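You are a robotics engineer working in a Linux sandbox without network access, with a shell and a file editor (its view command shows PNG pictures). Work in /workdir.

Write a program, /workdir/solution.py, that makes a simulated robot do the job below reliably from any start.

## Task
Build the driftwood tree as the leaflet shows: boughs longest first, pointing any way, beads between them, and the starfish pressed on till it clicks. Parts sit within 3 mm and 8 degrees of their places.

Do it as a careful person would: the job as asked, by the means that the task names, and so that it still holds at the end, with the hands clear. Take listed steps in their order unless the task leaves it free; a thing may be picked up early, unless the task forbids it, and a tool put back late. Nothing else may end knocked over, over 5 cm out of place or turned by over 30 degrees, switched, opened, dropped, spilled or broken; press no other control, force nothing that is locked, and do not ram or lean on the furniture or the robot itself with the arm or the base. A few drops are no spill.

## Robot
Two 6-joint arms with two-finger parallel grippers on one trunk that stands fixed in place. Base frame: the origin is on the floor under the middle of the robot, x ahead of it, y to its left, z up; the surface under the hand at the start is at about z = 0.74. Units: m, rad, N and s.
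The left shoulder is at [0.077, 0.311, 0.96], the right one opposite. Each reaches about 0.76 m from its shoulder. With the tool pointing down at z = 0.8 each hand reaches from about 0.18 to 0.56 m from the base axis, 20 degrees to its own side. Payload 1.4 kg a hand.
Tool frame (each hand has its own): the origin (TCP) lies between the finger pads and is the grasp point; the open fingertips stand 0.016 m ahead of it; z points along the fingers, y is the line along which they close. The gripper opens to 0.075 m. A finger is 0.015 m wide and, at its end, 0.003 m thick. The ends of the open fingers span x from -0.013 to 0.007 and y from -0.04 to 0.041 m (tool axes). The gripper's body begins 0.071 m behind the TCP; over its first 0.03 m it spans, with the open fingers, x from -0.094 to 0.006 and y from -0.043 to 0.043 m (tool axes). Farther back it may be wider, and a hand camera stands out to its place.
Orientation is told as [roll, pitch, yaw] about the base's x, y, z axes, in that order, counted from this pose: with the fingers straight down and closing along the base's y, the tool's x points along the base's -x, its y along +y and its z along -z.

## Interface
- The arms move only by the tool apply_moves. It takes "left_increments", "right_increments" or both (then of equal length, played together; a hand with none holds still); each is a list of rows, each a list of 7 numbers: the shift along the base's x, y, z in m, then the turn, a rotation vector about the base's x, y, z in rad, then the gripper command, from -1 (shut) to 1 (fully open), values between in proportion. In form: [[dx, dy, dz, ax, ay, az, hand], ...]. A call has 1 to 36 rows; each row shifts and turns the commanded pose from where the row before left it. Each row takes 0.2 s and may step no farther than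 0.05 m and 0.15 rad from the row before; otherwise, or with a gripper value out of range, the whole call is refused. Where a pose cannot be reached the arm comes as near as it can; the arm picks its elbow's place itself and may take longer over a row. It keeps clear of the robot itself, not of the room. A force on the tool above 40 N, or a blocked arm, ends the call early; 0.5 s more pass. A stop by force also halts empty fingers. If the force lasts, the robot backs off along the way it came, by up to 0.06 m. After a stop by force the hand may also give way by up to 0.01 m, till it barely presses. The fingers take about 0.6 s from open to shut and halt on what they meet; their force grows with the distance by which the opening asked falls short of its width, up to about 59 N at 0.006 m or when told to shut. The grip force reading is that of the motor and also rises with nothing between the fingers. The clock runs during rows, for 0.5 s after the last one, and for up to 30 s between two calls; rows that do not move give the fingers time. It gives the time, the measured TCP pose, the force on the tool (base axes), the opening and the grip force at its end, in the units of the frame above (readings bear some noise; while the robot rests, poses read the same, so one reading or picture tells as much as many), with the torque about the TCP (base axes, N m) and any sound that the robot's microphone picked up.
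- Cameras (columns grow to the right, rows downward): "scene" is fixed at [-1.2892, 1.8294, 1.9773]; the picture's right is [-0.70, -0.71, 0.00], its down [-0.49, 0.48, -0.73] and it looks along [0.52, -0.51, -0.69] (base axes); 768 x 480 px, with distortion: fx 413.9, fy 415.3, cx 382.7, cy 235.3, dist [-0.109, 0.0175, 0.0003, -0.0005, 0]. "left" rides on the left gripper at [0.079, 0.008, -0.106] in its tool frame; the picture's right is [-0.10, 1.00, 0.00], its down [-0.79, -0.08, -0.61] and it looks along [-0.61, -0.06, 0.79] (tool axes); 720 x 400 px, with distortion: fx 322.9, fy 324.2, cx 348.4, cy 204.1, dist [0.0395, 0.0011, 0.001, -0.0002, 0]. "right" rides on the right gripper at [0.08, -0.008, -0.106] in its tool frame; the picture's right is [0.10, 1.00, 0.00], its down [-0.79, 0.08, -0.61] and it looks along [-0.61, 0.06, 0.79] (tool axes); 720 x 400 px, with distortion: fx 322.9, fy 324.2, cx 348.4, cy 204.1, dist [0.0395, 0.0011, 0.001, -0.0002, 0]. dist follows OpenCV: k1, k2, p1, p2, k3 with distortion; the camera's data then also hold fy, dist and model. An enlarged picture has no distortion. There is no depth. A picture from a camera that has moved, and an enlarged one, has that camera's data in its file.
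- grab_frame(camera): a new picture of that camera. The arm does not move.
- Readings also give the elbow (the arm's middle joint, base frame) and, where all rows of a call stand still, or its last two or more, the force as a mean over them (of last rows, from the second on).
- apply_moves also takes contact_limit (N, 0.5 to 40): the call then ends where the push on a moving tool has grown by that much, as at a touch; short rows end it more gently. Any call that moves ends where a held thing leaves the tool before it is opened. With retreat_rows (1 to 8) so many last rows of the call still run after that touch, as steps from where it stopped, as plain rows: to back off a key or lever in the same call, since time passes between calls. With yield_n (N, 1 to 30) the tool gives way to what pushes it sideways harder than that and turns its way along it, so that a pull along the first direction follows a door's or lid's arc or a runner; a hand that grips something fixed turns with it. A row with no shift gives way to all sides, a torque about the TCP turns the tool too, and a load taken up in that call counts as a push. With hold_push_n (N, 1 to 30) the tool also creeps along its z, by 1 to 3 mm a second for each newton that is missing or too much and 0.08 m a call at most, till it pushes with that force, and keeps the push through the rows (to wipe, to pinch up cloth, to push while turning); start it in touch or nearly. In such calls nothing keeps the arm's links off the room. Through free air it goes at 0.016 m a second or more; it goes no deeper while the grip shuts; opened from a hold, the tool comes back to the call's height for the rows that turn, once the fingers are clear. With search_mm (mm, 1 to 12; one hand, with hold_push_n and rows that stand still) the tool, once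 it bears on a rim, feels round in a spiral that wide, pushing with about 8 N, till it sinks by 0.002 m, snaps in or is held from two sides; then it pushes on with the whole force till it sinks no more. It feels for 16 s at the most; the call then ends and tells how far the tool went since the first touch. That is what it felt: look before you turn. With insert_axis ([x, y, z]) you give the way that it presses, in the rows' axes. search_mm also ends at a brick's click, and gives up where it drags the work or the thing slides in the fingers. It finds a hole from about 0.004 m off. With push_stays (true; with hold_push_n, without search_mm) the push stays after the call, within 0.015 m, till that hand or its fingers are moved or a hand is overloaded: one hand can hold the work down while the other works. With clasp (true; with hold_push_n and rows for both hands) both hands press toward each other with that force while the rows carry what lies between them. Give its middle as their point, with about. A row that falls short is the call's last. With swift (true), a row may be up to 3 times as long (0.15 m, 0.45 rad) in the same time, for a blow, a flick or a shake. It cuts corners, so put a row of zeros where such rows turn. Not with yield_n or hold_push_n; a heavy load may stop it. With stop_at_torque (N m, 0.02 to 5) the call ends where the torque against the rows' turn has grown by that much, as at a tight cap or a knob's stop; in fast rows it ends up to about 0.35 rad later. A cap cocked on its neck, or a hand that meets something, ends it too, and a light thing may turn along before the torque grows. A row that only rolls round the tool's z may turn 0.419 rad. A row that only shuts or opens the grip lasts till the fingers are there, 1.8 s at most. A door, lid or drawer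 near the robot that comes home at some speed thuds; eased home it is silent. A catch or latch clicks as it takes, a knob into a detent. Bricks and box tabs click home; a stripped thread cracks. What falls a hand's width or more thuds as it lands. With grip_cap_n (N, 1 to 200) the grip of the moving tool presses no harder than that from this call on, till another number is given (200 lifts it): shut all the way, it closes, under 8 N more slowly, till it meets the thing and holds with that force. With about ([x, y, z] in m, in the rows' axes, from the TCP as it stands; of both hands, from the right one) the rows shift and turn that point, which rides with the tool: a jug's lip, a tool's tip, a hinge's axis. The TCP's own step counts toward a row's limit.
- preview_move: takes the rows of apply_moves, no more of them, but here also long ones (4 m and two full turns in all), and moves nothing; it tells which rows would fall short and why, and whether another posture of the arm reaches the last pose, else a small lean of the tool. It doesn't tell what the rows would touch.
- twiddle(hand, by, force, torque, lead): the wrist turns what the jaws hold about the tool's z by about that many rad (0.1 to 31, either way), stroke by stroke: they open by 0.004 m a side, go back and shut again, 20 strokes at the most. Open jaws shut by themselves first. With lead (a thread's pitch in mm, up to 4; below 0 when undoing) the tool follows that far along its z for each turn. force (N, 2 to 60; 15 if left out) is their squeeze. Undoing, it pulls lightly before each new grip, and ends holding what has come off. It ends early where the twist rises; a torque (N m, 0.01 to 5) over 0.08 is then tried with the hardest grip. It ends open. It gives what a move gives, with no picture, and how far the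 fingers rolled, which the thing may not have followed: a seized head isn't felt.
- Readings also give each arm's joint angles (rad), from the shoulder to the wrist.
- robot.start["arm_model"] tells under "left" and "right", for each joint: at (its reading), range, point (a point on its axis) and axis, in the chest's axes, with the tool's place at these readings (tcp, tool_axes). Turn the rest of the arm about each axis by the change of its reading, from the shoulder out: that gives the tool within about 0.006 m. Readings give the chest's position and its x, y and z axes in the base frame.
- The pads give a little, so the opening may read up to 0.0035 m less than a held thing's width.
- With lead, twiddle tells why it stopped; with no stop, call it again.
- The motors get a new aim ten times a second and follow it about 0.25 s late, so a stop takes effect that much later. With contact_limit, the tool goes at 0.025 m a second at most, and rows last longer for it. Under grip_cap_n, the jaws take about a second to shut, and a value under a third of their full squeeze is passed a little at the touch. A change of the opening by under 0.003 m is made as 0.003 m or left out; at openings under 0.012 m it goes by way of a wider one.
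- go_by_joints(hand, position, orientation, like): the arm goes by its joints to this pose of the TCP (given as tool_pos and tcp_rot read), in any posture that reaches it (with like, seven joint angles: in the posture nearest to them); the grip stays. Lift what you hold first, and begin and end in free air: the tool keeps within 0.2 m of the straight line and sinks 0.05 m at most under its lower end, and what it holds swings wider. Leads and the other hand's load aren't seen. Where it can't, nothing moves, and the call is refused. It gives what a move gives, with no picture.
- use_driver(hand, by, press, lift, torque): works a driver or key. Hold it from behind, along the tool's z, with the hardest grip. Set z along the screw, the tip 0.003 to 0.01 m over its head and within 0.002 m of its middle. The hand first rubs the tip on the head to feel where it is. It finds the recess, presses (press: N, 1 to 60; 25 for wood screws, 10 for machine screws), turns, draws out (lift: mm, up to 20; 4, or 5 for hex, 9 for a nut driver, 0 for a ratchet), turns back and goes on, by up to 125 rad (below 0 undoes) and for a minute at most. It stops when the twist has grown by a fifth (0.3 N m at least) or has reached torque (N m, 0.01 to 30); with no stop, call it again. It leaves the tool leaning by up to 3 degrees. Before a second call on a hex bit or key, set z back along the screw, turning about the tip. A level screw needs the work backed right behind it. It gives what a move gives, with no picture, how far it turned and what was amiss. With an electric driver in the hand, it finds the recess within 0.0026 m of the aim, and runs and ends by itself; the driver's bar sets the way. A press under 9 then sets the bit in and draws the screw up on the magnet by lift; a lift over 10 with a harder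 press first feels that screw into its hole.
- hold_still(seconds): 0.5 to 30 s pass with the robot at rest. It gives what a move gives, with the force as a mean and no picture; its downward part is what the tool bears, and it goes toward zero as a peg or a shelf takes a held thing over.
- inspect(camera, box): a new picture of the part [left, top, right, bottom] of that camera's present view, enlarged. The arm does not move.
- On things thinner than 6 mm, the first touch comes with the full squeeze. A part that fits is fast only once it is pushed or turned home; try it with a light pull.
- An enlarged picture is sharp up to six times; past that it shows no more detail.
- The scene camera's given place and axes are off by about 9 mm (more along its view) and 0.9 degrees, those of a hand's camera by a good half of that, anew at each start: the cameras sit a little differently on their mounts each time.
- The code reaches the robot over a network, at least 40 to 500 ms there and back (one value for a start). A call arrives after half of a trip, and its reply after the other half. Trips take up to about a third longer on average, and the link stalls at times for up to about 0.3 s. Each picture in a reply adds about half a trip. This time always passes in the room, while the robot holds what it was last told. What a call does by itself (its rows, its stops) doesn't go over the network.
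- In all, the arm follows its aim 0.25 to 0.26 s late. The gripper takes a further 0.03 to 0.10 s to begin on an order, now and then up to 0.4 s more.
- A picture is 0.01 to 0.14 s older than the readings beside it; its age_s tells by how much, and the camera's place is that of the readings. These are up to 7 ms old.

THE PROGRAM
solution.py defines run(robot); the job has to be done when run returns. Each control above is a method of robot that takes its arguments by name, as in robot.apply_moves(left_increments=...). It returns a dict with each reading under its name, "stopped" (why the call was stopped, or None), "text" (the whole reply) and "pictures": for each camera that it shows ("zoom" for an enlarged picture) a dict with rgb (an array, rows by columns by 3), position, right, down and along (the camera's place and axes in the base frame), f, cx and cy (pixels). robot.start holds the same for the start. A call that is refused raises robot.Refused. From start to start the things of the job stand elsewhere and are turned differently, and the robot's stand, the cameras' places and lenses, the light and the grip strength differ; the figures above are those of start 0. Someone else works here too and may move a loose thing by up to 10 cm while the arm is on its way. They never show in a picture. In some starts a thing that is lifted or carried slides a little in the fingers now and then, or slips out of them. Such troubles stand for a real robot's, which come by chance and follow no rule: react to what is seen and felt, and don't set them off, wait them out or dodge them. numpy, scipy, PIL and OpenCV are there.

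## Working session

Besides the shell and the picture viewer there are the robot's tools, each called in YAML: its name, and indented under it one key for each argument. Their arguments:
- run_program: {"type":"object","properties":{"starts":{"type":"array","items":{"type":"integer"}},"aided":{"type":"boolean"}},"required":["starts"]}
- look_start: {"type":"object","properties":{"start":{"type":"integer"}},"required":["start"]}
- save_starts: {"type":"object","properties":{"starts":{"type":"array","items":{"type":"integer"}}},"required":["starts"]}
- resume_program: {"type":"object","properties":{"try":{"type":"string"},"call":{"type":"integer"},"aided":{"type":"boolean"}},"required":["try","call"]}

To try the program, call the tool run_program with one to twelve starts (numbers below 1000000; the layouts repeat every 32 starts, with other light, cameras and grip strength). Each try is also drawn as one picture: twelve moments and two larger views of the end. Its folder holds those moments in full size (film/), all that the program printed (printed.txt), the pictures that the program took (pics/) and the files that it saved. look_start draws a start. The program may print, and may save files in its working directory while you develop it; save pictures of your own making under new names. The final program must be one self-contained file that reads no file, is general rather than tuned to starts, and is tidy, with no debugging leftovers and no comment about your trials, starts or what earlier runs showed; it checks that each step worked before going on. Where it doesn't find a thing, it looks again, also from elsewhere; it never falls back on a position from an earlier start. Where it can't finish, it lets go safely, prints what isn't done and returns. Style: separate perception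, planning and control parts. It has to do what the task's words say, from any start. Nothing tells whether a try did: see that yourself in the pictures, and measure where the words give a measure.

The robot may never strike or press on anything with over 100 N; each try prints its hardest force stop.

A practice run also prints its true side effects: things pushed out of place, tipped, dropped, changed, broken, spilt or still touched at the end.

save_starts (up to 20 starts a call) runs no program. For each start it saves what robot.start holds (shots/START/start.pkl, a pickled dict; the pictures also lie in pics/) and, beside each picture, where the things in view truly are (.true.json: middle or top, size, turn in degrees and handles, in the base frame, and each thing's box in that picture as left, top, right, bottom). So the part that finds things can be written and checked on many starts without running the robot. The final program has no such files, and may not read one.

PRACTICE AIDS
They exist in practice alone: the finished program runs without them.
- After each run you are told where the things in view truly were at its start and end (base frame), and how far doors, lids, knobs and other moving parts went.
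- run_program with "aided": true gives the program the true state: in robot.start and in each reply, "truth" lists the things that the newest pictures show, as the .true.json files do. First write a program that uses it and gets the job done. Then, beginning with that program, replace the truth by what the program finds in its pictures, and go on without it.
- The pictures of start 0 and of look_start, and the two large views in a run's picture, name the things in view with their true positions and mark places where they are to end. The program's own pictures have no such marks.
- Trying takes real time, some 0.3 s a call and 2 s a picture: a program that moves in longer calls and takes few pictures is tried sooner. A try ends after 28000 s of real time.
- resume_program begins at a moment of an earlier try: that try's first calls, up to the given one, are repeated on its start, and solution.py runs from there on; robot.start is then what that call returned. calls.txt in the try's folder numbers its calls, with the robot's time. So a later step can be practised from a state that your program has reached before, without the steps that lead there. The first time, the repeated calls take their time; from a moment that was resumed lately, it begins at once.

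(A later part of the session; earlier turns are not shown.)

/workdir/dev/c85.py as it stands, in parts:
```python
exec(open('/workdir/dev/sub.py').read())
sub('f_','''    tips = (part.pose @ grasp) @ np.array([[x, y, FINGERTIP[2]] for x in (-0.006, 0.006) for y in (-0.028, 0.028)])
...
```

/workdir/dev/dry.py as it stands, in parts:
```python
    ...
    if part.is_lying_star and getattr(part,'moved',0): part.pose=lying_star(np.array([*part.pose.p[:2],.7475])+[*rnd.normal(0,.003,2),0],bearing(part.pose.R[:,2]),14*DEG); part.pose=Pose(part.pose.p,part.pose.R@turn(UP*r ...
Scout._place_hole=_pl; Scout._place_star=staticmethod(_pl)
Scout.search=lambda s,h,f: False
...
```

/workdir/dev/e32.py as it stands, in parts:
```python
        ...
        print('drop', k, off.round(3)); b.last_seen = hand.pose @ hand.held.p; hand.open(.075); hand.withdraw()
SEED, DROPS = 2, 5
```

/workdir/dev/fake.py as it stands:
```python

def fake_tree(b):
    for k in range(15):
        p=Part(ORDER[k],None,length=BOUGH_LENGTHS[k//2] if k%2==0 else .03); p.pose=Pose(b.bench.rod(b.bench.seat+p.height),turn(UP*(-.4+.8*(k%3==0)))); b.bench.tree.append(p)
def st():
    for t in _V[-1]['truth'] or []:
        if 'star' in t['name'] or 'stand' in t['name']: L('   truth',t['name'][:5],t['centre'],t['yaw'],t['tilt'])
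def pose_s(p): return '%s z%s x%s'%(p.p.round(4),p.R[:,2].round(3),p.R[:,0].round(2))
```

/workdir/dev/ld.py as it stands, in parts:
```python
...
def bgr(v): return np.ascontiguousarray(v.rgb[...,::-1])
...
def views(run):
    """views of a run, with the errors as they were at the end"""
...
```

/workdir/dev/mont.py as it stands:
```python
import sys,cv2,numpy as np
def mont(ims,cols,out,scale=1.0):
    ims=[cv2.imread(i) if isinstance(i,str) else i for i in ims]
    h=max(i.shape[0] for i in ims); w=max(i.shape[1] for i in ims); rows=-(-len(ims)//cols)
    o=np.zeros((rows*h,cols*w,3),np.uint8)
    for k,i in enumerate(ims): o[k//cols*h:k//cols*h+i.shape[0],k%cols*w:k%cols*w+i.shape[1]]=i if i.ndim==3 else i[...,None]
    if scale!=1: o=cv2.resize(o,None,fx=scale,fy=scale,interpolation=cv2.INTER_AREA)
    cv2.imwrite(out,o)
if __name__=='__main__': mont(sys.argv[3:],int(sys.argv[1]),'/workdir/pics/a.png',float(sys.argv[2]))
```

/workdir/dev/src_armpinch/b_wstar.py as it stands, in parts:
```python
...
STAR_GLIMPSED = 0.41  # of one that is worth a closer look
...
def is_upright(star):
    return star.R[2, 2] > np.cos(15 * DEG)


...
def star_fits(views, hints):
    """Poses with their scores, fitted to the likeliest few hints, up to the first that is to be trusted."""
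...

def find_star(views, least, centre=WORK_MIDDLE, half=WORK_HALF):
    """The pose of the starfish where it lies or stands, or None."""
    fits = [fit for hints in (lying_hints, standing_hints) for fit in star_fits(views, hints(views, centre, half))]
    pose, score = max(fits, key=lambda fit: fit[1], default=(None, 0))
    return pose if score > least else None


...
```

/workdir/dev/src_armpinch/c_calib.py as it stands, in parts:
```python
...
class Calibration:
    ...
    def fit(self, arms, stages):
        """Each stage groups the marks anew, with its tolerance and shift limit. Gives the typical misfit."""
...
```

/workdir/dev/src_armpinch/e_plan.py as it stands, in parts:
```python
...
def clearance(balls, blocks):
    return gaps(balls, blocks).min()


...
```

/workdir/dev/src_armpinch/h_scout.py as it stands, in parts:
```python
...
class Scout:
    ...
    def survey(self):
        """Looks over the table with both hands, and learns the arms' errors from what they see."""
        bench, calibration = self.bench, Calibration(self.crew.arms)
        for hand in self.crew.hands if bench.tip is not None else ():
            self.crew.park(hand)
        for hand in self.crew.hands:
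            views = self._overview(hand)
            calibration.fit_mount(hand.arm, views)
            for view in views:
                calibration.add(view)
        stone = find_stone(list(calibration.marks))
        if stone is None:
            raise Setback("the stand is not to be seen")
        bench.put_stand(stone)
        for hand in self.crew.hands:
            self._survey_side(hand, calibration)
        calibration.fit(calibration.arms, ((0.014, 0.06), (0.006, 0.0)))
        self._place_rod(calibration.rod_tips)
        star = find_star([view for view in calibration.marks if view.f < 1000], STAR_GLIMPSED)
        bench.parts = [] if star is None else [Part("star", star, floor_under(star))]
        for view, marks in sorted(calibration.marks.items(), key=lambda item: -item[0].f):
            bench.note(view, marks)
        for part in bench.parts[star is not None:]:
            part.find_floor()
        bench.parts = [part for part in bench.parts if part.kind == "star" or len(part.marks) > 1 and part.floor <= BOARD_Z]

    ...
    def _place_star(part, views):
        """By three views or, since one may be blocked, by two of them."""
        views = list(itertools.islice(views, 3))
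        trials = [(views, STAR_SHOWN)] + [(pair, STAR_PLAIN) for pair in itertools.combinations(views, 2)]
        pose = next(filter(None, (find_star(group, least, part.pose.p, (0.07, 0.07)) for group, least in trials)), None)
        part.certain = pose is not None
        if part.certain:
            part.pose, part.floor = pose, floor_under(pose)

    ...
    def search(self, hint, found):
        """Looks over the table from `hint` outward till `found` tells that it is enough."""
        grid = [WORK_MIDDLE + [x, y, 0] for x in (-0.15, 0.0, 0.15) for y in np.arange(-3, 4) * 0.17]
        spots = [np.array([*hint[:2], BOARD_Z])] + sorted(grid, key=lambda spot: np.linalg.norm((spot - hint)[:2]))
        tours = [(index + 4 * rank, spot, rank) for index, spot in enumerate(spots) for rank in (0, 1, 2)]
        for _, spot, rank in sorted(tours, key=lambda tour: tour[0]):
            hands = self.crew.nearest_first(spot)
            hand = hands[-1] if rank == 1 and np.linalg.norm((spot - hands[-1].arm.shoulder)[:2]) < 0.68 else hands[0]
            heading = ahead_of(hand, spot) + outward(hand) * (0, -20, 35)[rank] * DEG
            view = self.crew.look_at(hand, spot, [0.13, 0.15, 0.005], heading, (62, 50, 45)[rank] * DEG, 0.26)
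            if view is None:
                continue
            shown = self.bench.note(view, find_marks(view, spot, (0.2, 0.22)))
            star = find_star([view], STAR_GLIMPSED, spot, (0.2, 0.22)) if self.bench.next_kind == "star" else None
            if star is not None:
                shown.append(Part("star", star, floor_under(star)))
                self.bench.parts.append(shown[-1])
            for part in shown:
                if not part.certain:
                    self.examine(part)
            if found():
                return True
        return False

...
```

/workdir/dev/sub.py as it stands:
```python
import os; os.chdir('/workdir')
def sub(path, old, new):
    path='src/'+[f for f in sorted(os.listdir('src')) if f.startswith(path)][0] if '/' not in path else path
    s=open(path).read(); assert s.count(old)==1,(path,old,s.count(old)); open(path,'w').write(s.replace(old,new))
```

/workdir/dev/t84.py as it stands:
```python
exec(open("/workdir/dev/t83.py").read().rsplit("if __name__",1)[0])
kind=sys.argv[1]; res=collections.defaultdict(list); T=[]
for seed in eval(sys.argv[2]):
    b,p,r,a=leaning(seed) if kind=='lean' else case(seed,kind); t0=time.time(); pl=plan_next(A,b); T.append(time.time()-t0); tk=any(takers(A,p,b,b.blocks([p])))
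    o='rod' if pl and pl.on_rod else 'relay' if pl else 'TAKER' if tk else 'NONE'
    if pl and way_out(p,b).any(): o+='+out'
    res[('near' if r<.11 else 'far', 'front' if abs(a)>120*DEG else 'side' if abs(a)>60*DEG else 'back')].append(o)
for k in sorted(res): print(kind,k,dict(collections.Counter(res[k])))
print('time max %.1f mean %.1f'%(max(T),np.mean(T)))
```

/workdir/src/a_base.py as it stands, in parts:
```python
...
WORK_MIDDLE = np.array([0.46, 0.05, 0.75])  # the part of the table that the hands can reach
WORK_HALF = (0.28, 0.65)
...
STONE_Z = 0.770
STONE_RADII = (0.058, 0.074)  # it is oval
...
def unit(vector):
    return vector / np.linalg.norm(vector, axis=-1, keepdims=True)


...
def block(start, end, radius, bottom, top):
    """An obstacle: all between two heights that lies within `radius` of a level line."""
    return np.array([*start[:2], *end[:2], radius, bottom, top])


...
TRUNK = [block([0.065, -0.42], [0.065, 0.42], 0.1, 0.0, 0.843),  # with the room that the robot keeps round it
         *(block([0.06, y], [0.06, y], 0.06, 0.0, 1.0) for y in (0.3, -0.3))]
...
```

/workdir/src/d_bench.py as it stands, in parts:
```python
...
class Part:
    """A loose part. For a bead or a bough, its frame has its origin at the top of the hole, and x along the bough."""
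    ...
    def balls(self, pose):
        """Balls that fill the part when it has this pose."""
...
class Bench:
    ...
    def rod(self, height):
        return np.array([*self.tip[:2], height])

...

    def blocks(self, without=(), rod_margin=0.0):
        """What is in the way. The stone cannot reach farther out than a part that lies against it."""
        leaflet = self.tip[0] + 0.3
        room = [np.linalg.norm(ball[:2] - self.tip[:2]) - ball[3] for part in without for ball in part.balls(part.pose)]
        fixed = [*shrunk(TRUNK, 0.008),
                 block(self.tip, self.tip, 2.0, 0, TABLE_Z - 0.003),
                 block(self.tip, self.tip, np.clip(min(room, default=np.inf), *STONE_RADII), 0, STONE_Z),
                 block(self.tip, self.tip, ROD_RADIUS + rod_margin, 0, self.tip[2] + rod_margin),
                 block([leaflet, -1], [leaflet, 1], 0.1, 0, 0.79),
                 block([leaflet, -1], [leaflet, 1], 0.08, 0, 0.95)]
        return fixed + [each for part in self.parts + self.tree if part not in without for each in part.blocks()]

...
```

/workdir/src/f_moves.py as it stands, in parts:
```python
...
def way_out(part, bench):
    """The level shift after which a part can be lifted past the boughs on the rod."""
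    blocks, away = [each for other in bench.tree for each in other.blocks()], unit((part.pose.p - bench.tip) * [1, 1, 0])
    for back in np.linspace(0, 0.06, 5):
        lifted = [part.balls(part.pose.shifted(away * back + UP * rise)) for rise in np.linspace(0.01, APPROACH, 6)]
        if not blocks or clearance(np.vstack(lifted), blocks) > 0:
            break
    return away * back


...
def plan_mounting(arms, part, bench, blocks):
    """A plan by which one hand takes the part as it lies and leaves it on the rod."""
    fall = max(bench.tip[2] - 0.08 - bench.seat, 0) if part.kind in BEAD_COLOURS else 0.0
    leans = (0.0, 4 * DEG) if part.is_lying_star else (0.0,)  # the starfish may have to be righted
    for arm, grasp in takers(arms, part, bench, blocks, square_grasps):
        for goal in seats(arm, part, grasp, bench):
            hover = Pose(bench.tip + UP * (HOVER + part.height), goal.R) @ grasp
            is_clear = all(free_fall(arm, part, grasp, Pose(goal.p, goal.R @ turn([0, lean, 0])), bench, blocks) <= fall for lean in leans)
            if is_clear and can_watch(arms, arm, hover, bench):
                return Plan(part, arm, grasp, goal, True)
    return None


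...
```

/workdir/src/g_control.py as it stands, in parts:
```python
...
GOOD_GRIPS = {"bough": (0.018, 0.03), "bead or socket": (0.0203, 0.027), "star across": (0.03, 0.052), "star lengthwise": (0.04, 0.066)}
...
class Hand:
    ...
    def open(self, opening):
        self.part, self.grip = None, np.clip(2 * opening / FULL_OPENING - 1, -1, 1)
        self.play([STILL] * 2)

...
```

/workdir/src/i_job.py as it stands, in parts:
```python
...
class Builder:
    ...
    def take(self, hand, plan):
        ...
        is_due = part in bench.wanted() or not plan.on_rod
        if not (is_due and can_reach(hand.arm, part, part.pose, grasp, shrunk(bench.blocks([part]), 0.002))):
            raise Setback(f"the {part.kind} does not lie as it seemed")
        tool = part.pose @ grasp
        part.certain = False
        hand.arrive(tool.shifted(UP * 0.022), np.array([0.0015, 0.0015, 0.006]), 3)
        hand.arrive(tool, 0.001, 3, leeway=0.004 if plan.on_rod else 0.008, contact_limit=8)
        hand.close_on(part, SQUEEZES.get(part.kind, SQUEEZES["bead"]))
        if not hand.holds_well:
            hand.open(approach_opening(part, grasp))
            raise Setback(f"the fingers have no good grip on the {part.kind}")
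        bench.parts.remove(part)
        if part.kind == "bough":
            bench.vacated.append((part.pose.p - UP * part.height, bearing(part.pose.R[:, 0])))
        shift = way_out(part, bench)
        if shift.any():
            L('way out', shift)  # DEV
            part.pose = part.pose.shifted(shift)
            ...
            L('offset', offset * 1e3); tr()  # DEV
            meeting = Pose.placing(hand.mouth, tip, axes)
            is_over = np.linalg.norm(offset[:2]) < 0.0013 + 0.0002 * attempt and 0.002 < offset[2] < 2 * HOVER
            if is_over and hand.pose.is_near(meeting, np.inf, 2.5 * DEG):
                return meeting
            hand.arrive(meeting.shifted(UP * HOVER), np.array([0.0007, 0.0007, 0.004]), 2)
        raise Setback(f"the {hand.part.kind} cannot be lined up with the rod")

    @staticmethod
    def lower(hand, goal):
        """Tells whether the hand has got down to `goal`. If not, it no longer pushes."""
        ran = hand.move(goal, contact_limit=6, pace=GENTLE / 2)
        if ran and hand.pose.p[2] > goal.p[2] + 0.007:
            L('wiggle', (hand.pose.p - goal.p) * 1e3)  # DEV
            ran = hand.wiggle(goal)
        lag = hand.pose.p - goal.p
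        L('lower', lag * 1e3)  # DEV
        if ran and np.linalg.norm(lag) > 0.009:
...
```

View /workdir/pics/a.png

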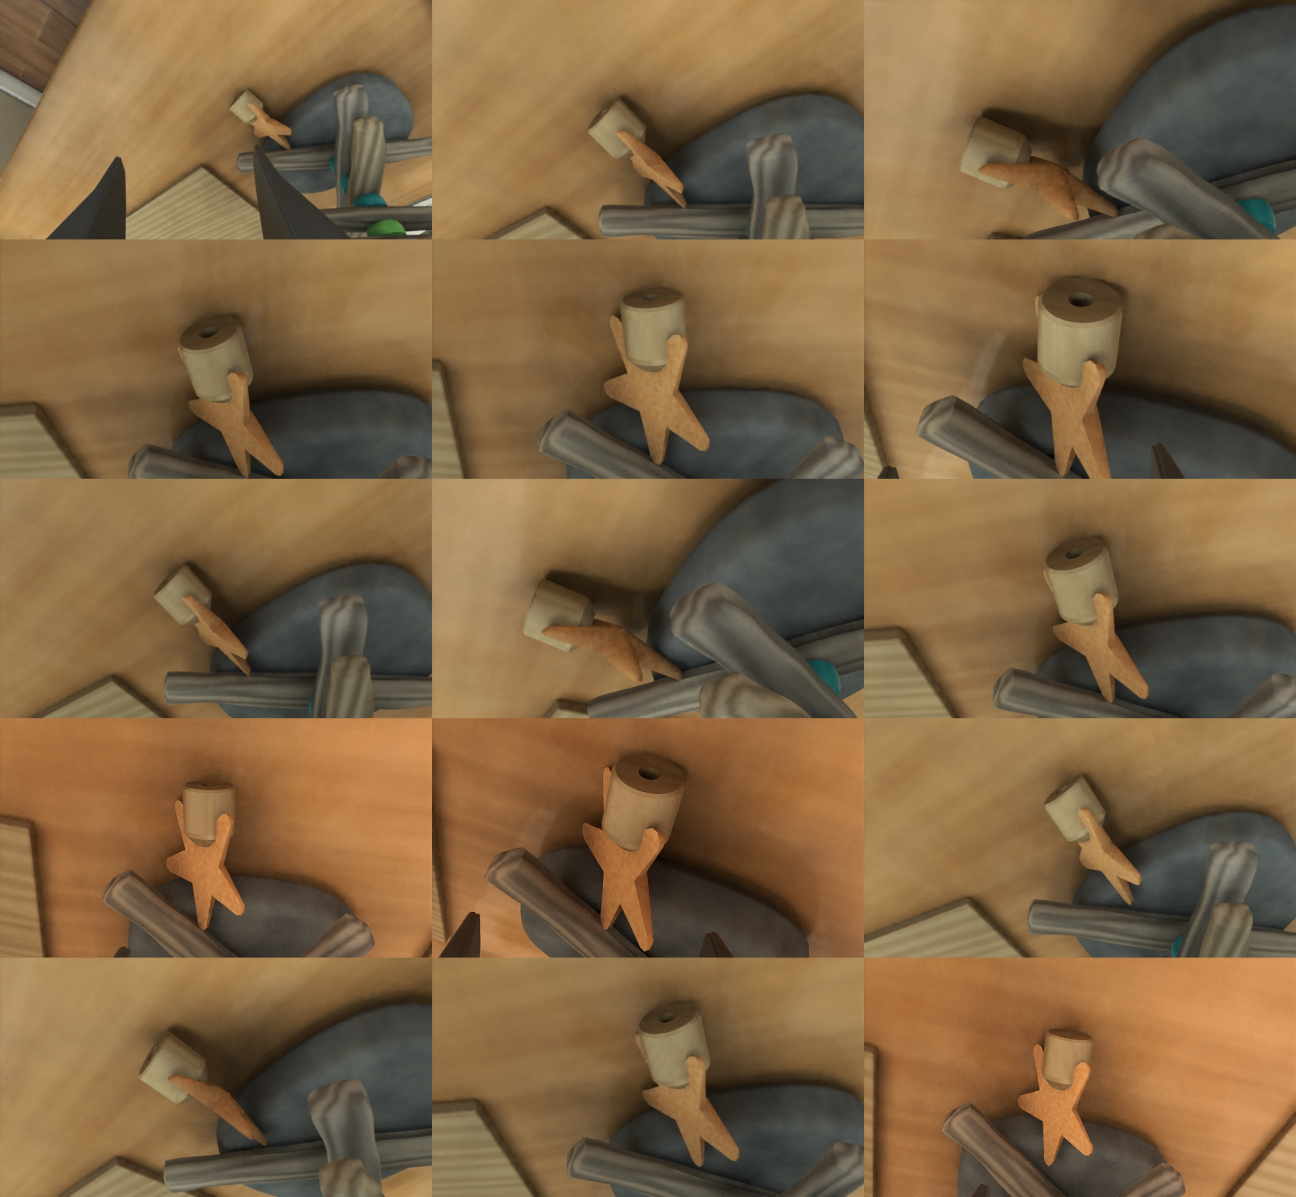

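```bash
cd /workdir; cat > dev/c86.py <<'EOF'
exec(open('/workdir/dev/sub.py').read())
sub('d_','''    def blocks(self, without=(), rod_margin=0.0):
        """What is in the way. The stone cannot reach farther out than a part that lies against it."""
        leaflet = self.tip[0] + 0.3
        room = [np.linalg.norm(ball[:2] - self.tip[:2]) - ball[3] for part in without for ball in part.balls(part.pose)]
''','''    def stone_radius(self, parts):
        """How far out the stone may reach toward these parts: no farther than they lie."""
        room = [np.linalg.norm(ball[:2] - self.tip[:2]) - ball[3] for part in parts for ball in part.balls(part.pose)]
        return np.clip(min(room, default=np.inf), *STONE_RADII)

    def could_be_star(self, pose):
        """A bough's end or the stone may look like a standing starfish, but leaves no room for one."""
        star = Part("star", pose)
        return star.is_lying_star or clearance(star.balls(pose), self.blocks(without=[star, *self.parts])[len(TRUNK) + 1:]) > -0.005

    def blocks(self, without=(), rod_margin=0.0):
        leaflet = self.tip[0] + 0.3
''')
sub('d_','np.clip(min(room, default=np.inf), *STONE_RADII), 0, STONE_Z)','self.stone_radius(without), 0, STONE_Z)')
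sub('d_','''        star = Part("star", pose)
        return star.is_lying_star or clearance(star.balls(pose), self.blocks(without=[star, *self.parts])[len(TRUNK) + 1:]) > -0.005
''','''        solids = [block(self.tip, self.tip, STONE_RADII[0], 0, STONE_Z), *self.tree_blocks]
        return not is_upright(pose) or clearance(Part("star", pose).balls(pose), solids) > -0.005

    @property
    def tree_blocks(self):
        return [each for part in self.tree for each in part.blocks()]
''')
sub('f_','''    blocks, away = [each for other in bench.tree for each in other.blocks()], unit(''','''    blocks, away = bench.tree_blocks, unit(''')
sub('b_w','''def find_star(views, least, centre=WORK_MIDDLE, half=WORK_HALF):
    """The pose of the starfish where it lies or stands, or None."""
    fits = [fit for hints in (lying_hints, standing_hints) for fit in star_fits(views, hints(views, centre, half))]
''','''def find_star(views, least, is_possible, centre=WORK_MIDDLE, half=WORK_HALF):
    """The pose of the starfish where it lies or stands, or None."""
    fits = [fit for hints in (lying_hints, standing_hints) for fit in star_fits(views, hints(views, centre, half)) if is_possible(fit[0])]
''')
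sub('h_','if view.f < 1000], STAR_GLIMPSED)','if view.f < 1000], STAR_GLIMPSED, bench.could_be_star)')
sub('h_','''    @staticmethod
    def _place_star(part, views):''','''    def _place_star(self, part, views):''')
sub('h_','''        pose = next(filter(None, (find_star(group, least, part.pose.p, (0.07, 0.07)) for group, least in trials)), None)
''','''        poses = (find_star(group, least, self.bench.could_be_star, part.pose.p, (0.07, 0.07)) for group, least in trials)
        pose = next(filter(None, poses), None)
''')
sub('h_','''            star = find_star([view], STAR_GLIMPSED, spot, (0.2, 0.22)) if self.bench.next_kind == "star" else None
            if star is not None:
''','''            star = self.bench.next_kind == "star" and find_star([view], STAR_GLIMPSED, self.bench.could_be_star, spot, (0.2, 0.22))
            if star:
''')
sub('f_','''    """A plan by which one hand takes the part as it lies and leaves it on the rod."""
''','''    """A plan by which one hand takes the part as it lies and leaves it on the rod. None for a starfish that may lean on the stone."""
    if part.is_lying_star and bench.stone_radius([part]) < STONE_RADII[1] - 0.004:
        return None
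''')
sub('i_','''        if not hand.holds_well:
            hand.open(''','''        has_socket = part.is_lying_star and hand.opening > GOOD_GRIPS["bead or socket"][0]  # which will do to move it aside
        if not (hand.holds_well or has_socket and not plan.on_rod):
            hand.open(''')
EOF
python3 dev/c86.py; sed -i 's/Scout._place_star=staticmethod(_pl)/Scout._place_star=_pl/' dev/dry.py; sed -i 's/SEED, DROPS = 2, 5/SEED, DROPS = 2, 6/' dev/e32.py; dev/build.sh dev/fake.py dev/e32.py dev/log.py; (OMP_NUM_THREADS=1 python3 dev/t84.py lean "range(120)" > /tmp/a.txt 2>&1 &)
```

```text
2505 solution.py
```

resume_program:
  try: "067_start164"
  call: 515
  aided: true

```text
start 164: the program ran to its end; ended at 2895 s after 510 calls; force stops 0; side effects: tree star is still touched; picture: runs/073_start164/film.png
truly, at the start (base frame, m): driftwood bough middle [0.481, -0.242, 0.755], turned -4.0 degrees; teal glass bead middle [0.443, 0.245, 0.754], turned -117.0 degrees; driftwood bough middle [0.469, 0.421, 0.755], turned -4.0 degrees; teal glass bead middle [0.405, -0.183, 0.754], turned 31.0 degrees; driftwood bough middle [0.492, 0.305, 0.755], turned -1.0 degrees; teal glass bead middle [0.365, 0.36, 0.754], turned -136.0 degrees; driftwood bough middle [0.529, -0.132, 0.755], turned -4.0 degrees; green glass bead middle [0.409, -0.118, 0.754], turned -96.0 degrees; driftwood bough middle [0.532, -0.19, 0.755], turned -8.0 degrees; green glass bead middle [0.371, 0.309, 0.754], turned -92.0 degrees; driftwood bough middle [0.522, 0.362, 0.755], turned -1.0 degrees; white glass bead middle [0.432, 0.365, 0.754], turned -92.0 degrees; driftwood bough middle [0.562, -0.077, 0.755], turned -4.0 degrees; white glass bead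 middle [0.393, 0.251, 0.754], turned -92.0 degrees; driftwood bough middle [0.535, 0.245, 0.755], turned -4.0 degrees; starfish topper middle [0.364, -0.046, 0.751], turned 98.0 degrees
truly, at the end (base frame, m): driftwood bough middle [0.458, 0.095, 0.777], turned 47.0 degrees; teal glass bead middle [0.458, 0.094, 0.816], turned -138.0 degrees; driftwood bough middle [0.457, 0.095, 0.803], turned -26.0 degrees; teal glass bead middle [0.459, 0.095, 0.841], turned 59.0 degrees; driftwood bough middle [0.458, 0.095, 0.829], turned -31.0 degrees; teal glass bead middle [0.458, 0.095, 0.79], turned -175.0 degrees; driftwood bough middle [0.458, 0.094, 0.854], turned 40.0 degrees; green glass bead middle [0.458, 0.096, 0.893], turned -72.0 degrees; driftwood bough middle [0.458, 0.096, 0.88], turned 44.0 degrees; green glass bead middle [0.458, 0.095, 0.867], turned -123.0 degrees; driftwood bough middle [0.458, 0.095, 0.906], turned -25.0 degrees; white glass bead middle [0.458, 0.095, 0.945], turned -134.0 degrees; driftwood bough middle [0.458, 0.096, 0.932], turned -20.0 degrees; white glass bead middle [0.458, 0.096, 0.919], turned -110.0 degrees; driftwood bough middle [0.458, 0.095, 0.958], turned -25.0 degrees; starfish topper middle [0.039, 0.162, 0.081], turned 159.0 degrees
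  [75] relay star lengthwise left [0.3767 0.09   0.7546] z[ 0.073 -0.986  0.152] x[-0.6   0.08  0.79] [([0.38, 0.092, 0.754], 10.0, 85)]
  [102] relay star across right [ 0.2493 -0.1086  0.7486] z[-0.512  0.83  -0.219] x[-0.21  0.13  0.97] [([0.256, -0.11, 0.748], -146.0, 104)]
  [128] rod star across right [ 0.2635 -0.1317  0.7514] z[ 0.219 -0.969 -0.114] x[-0.22 -0.16  0.96] [([0.27, -0.128, 0.748], 16.0, 104)]
drop 0 [-0.046 -0.035 -0.02 ]
  [223] relay star across left [0.2976 0.2105 0.7441] z[-0.569  0.767 -0.296] x[-0.02  0.35  0.94] [([0.302, 0.21, 0.75], 35.0, 99)]
  [236] the star has slipped out of the left hand
  [246] relay star across left [0.2918 0.2118 0.7446] z[-0.576  0.767 -0.281] x[-0.02  0.33  0.94] [([0.297, 0.211, 0.75], 34.0, 99)]
  [272] rod star across left [ 0.2669 -0.0436  0.7458] z[ 0.802  0.546 -0.244] x[0.11 0.27 0.96] [([0.271, -0.044, 0.749], -54.0, 99)]
drop 1 [-0.038  0.066 -0.033]
  [331] rod star across left [0.3015 0.1277 0.744 ] z[-0.866 -0.377 -0.329] x[-0.38  0.08  0.92] [([0.308, 0.128, 0.75], 110.0, 99)]
drop 2 [-0.068  0.033 -0.012]
  [576] the next star is not to be found
```

```bash
cd /workdir; cat /tmp/a.txt; awk -F'[][]' '$2>=223 && $2<=262' runs/073_start164/log.txt | grep -v "hint\|pic" | cut -c1-200 | sed -n '5,14p;26,40p'; grep "close_on" runs/073_start164/log.txt | cut -c1-150;  awk -F'[][]' '$2>=140 && $2<=223' runs/073_start164/log.txt | grep "hint\|search" | cut -c1-120 | head -40
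```

```text
lean ('near', 'back') {'relay+out': 5, 'NONE': 37}
lean ('near', 'front') {'relay+out': 36, 'relay': 5, 'NONE': 7, 'TAKER': 1}
lean ('near', 'side') {'relay': 19, 'relay+out': 8, 'NONE': 2}
time max 2.5 mean 0.4
[227]  mv l 10 _send/_travel/reach d [12.6  7.4 -0.5] p [0.307, 0.2037, 0.8215] F [0.7, -0.4, -0.2] w 0.0619 0.0
[228]   refit 0.61 miss 1.2
[229]  mv l 11 _send/arrive d [  9.1 -13.  -37.6] p [0.3175, 0.1908, 0.7852] F [-0.8, 0.8, 0.0] w 0.0619 0.0
[230]  mv l 4 _send/arrive d [-1.8  0.3  0. ] p [0.3166, 0.1912, 0.7841] F [0.5, 0.2, 1.0] w 0.0619 0.0
[231]  mv l 9 _send/arrive d [ -0.8  -0.5 -22.2] p [0.3159, 0.19, 0.7643] F [0.0, 1.1, 2.2] w 0.0619 0.1
[232]  mv l 4 _send/arrive d [-0.1  0.8 -2.4] p [0.3164, 0.1909, 0.7639] F [-1.6, -0.1, 5.4] w 0.0616 0.0
[233]  mv l 4 _send/arrive d [-0.6 -0.1 -2. ] p [0.3162, 0.1904, 0.7639] F [-1.9, 0.8, 6.5] w 0.0616 0.0
[234]  mv l 2 _send/close_on/take/carry_out d [0. 0. 0.] p [0.3202, 0.1897, 0.7621] F [0.2, 1.1, 3.8] w 0.0409 12.8
[235]  mv l 14 _send/take d [-0.1  0.8 60.4] p [0.3149, 0.1906, 0.7767] F [-0.1, 0.1, 1.0] w 0.0204 0.1 stopped in row 6 (left hand): the held thing left the tool; the commanded pose is now the measur
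[236]  mv l 3 _send/take d [0. 0. 0.] p [0.3192, 0.1885, 0.7821] F [0.3, -0.8, 0.4] w 0.0 39.5
[250]  mv l 10 _send/_travel/reach d [13.   7.4 -0.1] p [0.3025, 0.2046, 0.8218] F [-0.5, 0.2, 0.8] w 0.0616 0.1
[251]   refit 0.62 miss 0.9
[252]  mv l 12 _send/arrive d [  8.4 -14.  -38. ] p [0.3115, 0.1905, 0.7855] F [-1.2, -0.4, 0.3] w 0.0616 0.0
[253]  mv l 9 _send/arrive d [ -0.6   0.2 -23.7] p [0.311, 0.1904, 0.764] F [-0.2, 0.2, 3.7] w 0.0616 0.0
[254]  mv l 4 _send/arrive d [-0.1  0.3 -2.2] p [0.3112, 0.1906, 0.7638] F [-0.6, 0.3, 5.4] w 0.0613 0.0
[255]  mv l 4 _send/arrive d [-0.3  0.1 -2.1] p [0.3111, 0.1903, 0.7636] F [-2.2, -0.1, 7.9] w 0.0613 0.1
[256]  mv l 2 _send/close_on/take/carry_out d [0. 0. 0.] p [0.3161, 0.1895, 0.7619] F [-0.3, 0.7, 4.2] w 0.0423 15.2
[257]  mv l 14 _send/take d [-0.1  0.9 60.5] p [0.3083, 0.1932, 0.8145] F [-0.1, -0.2, -0.7] w 0.0423 14.9
[258]  mv r 26 _send/_travel/reach d [-146.1 -395.   144.8] p [0.2789, -0.3788, 1.0258] F [0.1, 0.1, 0.2] w 0.075 0.0
[259]  mv l 36 _send/_travel/reach d [ -67.1 -266.2   16.4] p [0.2439, -0.0738, 0.8336] F [-1.0, 1.0, 0.3] w 0.0423 14.7
[260]  mv l 3 _send/_travel/reach d [0. 0. 0.] p [0.244, -0.0738, 0.8337] F [-0.5, 0.0, 0.3] w 0.0423 14.2
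[261]  mv l 12 _send/arrive d [ -2.7  -0.7 -47.6] p [0.2412, -0.0756, 0.7886] F [0.0, -0.1, 0.4] w 0.0423 14.9
[262]  mv l 8 _send/set_down d [ -0.1   0.6 -19.4] p [0.2412, -0.0757, 0.7804] F [1.6, -2.5, -0.8] w 0.0423 14.9 left hand out of reach, approached as far as the arm can: row 4 (row 4: the arm would m
[86]  mv l 2 _send/close_on/take/carry_out d [0. 0. 0.] p [0.375, 0.0851, 0.7751] F [-6.1, 0.8, 6.5] w 0.0563 13.2
[113]  mv r 2 _send/close_on/take/carry_out d [0. 0. 0.] p [0.2643, -0.1377, 0.7586] F [-1.2, 0.6, 3.4] w 0.0389 13.1
[139]  mv r 2 _send/close_on/take/recover d [0. 0. 0.] p [0.2599, -0.1076, 0.7633] F [0.9, 1.2, 0.6] w 0.0414 14.0
[234]  mv l 2 _send/close_on/take/carry_out d [0. 0. 0.] p [0.3202, 0.1897, 0.7621] F [0.2, 1.1, 3.8] w 0.0409 12.8
[256]  mv l 2 _send/close_on/take/carry_out d [0. 0. 0.] p [0.3161, 0.1895, 0.7619] F [-0.3, 0.7, 4.2] w 0.0423 15.2
[284]  mv l 2 _send/close_on/take/recover d [0. 0. 0.] p [0.2443, -0.0686, 0.7676] F [-1.0, 0.3, 4.1] w 0.0423 14.9
[340]  mv l 2 _send/close_on/take/recover d [0. 0. 0.] p [0.3223, 0.1279, 0.7724] F [-0.1, -0.8, -0.6] w 0.042 13.5
[146]  pic 16 l look_at/search/choose
[146]   hint 0.34 [ 0.4035 -0.009   0.754 ] False fit 0.39 [ 0.4111 -0.0127  0.7515] [ 0.04 -1.   -0.  ]
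[146]   hint 0.30 [ 0.5075 -0.025   0.754 ] False fit 0.38 [ 0.5064 -0.0245  0.7507] [-0.98 -0.19 -0.02]
[146]   hint 0.35 [0.4395 0.099  0.781 ] True fit 0.22 [0.4211 0.1062 0.777 ] [0. 0. 1.]
[146]   hint 0.26 [0.4135 0.007  0.781 ] True fit 0.43 [0.4005 0.0231 0.7955] [0. 0. 1.]
[146]   hint 0.24 [ 0.4435 -0.001   0.781 ] True fit 0.37 [0.4263 0.0046 0.7885] [0. 0. 1.]
[148]  pic 17 l look_at/search/choose
[148]   hint 0.34 [ 0.402 -0.008  0.754] False fit 0.40 [ 0.4087 -0.0141  0.7468] [-0.93 -0.32 -0.17]
[148]   hint 0.28 [ 0.61  -0.048  0.754] False fit 0.35 [ 0.6133 -0.0622  0.7512] [ 0.4   0.91 -0.08]
[148]   hint 0.32 [0.506 0.088 0.781] True fit 0.45 [0.4673 0.0951 0.8028] [0. 0. 1.]
[148]   hint 0.32 [0.466 0.094 0.781] True fit 0.48 [0.4429 0.1116 0.798 ] [0. 0. 1.]
[148]   hint 0.26 [0.432 0.098 0.781] True fit 0.25 [0.4161 0.0923 0.7852] [0. 0. 1.]
[150]  pic 18 l look_at/search/choose
[150]   hint 0.34 [ 0.402 -0.01   0.754] False fit 0.42 [ 0.3979 -0.0067  0.7577] [-0.98 -0.13  0.13]
[150]   hint 0.36 [0.454 0.094 0.781] True fit 0.32 [0.4449 0.0935 0.7889] [ 0. -0.  1.]
[150]   hint 0.33 [0.48  0.078 0.781] True fit 0.32 [0.479  0.0665 0.7906] [0. 0. 1.]
[157]   hint 0.28 [0.4099 0.0233 0.754 ] False fit 0.40 [0.4104 0.0344 0.76  ] [-0.96 -0.07  0.28]
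[157]   hint 0.28 [0.4099 0.0233 0.754 ] False fit 0.42 [0.4078 0.0371 0.7649] [-0.95  0.13  0.28]
[157]   hint 0.24 [0.3919 0.0293 0.781 ] True fit 0.39 [0.3946 0.028  0.7757] [-0.  0.  1.]
[157]   hint 0.28 [0.4099 0.0233 0.754 ] False fit 0.42 [0.4125 0.0271 0.7633] [-0.72 -0.44  0.53]
[157]   hint 0.24 [0.3919 0.0293 0.781 ] True fit 0.42 [0.3981 0.0305 0.7742] [-0.  0.  1.]
[164]   hint 0.34 [ 0.4119 -0.0087  0.754 ] False fit 0.35 [ 0.4152 -0.0135  0.7469] [-0.   -0.99 -0.15]
[164]   hint 0.33 [0.3999 0.0293 0.754 ] False fit 0.36 [0.4107 0.0365 0.7613] [-0.93 -0.24  0.29]
[164]   hint 0.34 [ 0.4119 -0.0087  0.754 ] False fit 0.38 [ 0.4176 -0.0105  0.7473] [-0.25 -0.95  0.2 ]
[164]   hint 0.33 [0.3999 0.0293 0.754 ] False fit 0.35 [0.3979 0.0383 0.7694] [-0.94  0.02 -0.35]
[164]   hint 0.34 [ 0.4119 -0.0087  0.754 ] False fit 0.38 [0.4097 0.0012 0.7607] [-0.87 -0.41 -0.28]
[164]   hint 0.33 [0.3999 0.0293 0.754 ] False fit 0.36 [0.4107 0.0365 0.7613] [-0.93 -0.24  0.29]
[166]  pic 25 l look_at/search/choose
[166]   hint 0.27 [0.538 0.026 0.754] False fit 0.43 [0.542  0.0295 0.7577] [-0.95 -0.31 -0.08]
[166]   hint 0.27 [0.45  0.11  0.781] True fit 0.22 [0.44   0.1179 0.7956] [0. 0. 1.]
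[166]   hint 0.27 [0.456 0.072 0.781] True fit 0.43 [0.4464 0.0861 0.8075] [ 0. -0.  1.]
[182]  pic 32 r look_at/search/choose
[182]   hint 0.38 [0.4195 0.049  0.781 ] True fit 0.42 [0.411  0.0242 0.8075] [0. 0. 1.]
[182]   hint 0.26 [0.3855 0.081  0.781 ] True fit 0.46 [0.4068 0.0715 0.759 ] [0. 0. 1.]
[184]  pic 33 r look_at/search/choose
[184]   hint 0.30 [0.416 0.056 0.781] True fit 0.47 [0.4187 0.05   0.78  ] [0. 0. 1.]
[184]   hint 0.25 [ 0.4   -0.     0.781] True fit 0.48 [0.419  0.0085 0.834 ] [-0.  0.  1.]
[192]   hint 0.26 [ 0.475  -0.0235  0.781 ] True fit 0.36 [ 0.4667 -0.0143  0.8087] [0. 0. 1.]
[199]   hint 0.29 [0.429  0.0645 0.781 ] True fit 0.03 [0.4364 0.0775 0.8092] [0. 0. 1.]
[199]   hint 0.34 [0.429  0.0645 0.781 ] True fit 0.02 [0.438  0.0785 0.8077] [ 0. -0.  1.]
```

```bash
cd /workdir && cat > /tmp/v.py <<'EOF'
exec(open('/workdir/dev/ld.py').read())
V=views('073_start164')
S=[v for v in V if 140<v.call<230 and ('search' in v.who[1] or v.call>215)][:9]+[v for v in V if 325<v.call<340][:3]
print([(v.call,v.side[0],v.who[1][:6]) for v in S])
mont([bgr(v) for v in S],3,'/workdir/pics/a.png',.6)
EOF
python3 /tmp/v.py
```

```text
[(146, 'l', 'search'), (148, 'l', 'search'), (150, 'l', 'search'), (166, 'l', 'search'), (182, 'r', 'search'), (184, 'r', 'search'), (201, 'r', 'search'), (217, 'l', 'search'), (219, 'l', 'look_d'), (327, 'l', 'look_d'), (329, 'l', 'look_d'), (331, 'l', 'look_d')]
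```

View /workdir/pics/a.png

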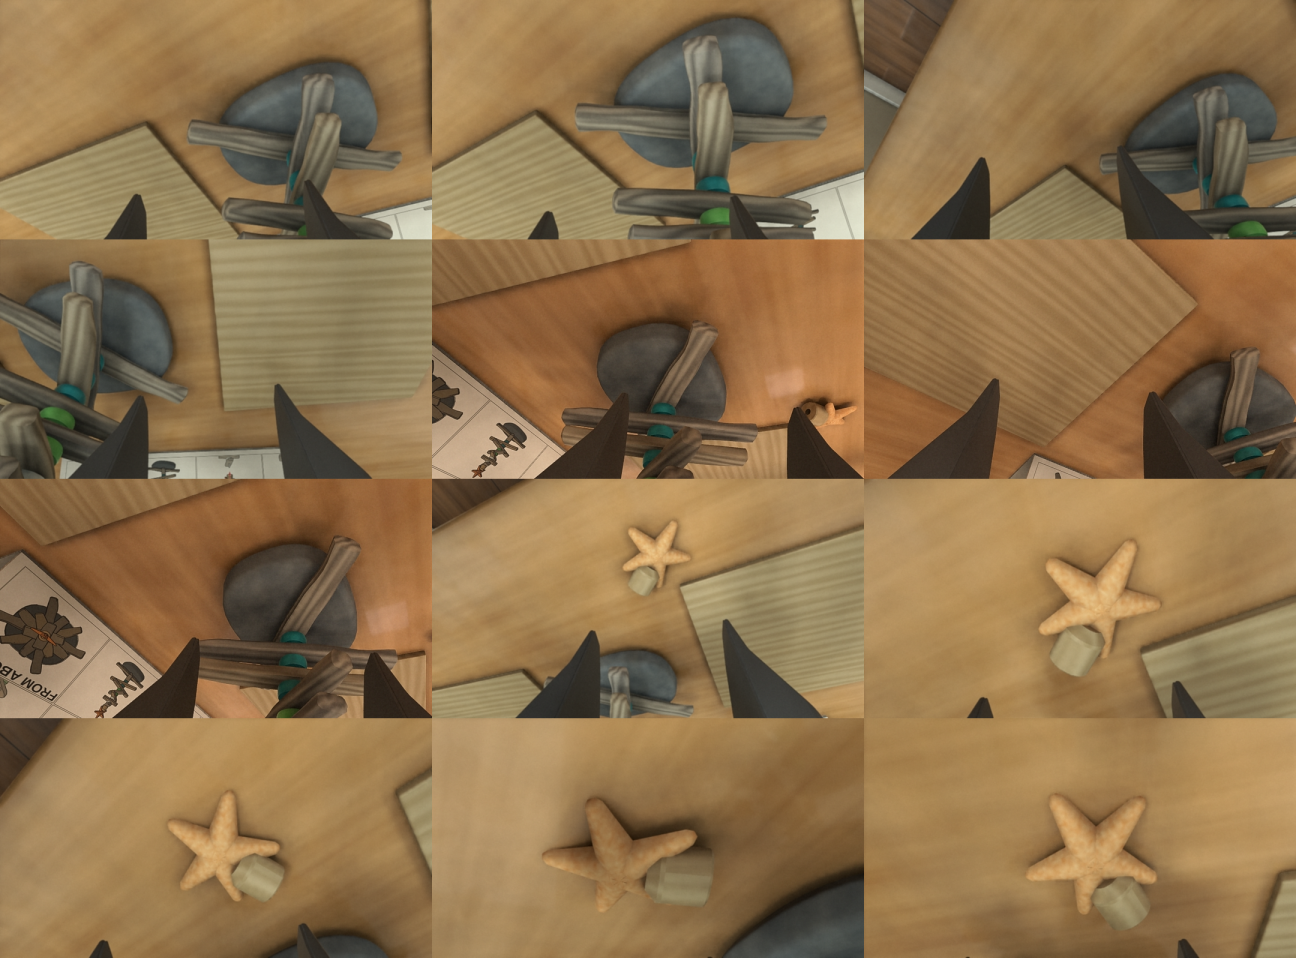

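```bash
cd /workdir && cat dev/build.sh && dev/build.sh && wc -l solution.py && grep -n -i -E "DEV|truth|debug|log\.|pickle|open\(" solution.py | head -30; awk 'length>140' solution.py | wc -l; python3 -m pyflakes solution.py 2>&1 | head; cat dev/dry.sh
```

```text
#!/bin/bash
# build.sh [dev files...]: src + dev files -> solution.py; without dev files the lines marked DEV are left out
cd /workdir
if [ $# -eq 0 ]; then cat src/*.py | grep -v '# DEV$' > solution.py; else cat src/*.py "$@" > solution.py; fi
python3 -m py_compile solution.py && wc -l solution.py
2381 solution.py
2381 solution.py
1795:    def open(self, opening):
2176:        hand.open(approach_opening(part, grasp))
2194:            hand.open(approach_opening(part, grasp))
2225:        hand.open(approach_opening(part, hand.grasp))
2287:        hand.open(approach_opening(part, hand.grasp))
2307:        hand.open(STRADDLE)
0
python3.13: No module named pyflakes
#!/bin/bash
# dry.sh from to
cd /workdir; export OMP_NUM_THREADS=1
python3 dev/dry.py "range($1,$2,2)" > /tmp/a.txt 2>&1 &  python3 dev/dry.py "range($1+1,$2,2)" > /tmp/b.txt 2>&1; wait; cat /tmp/a.txt /tmp/b.txt | sort -n | cut -c1-${W:-170}
```

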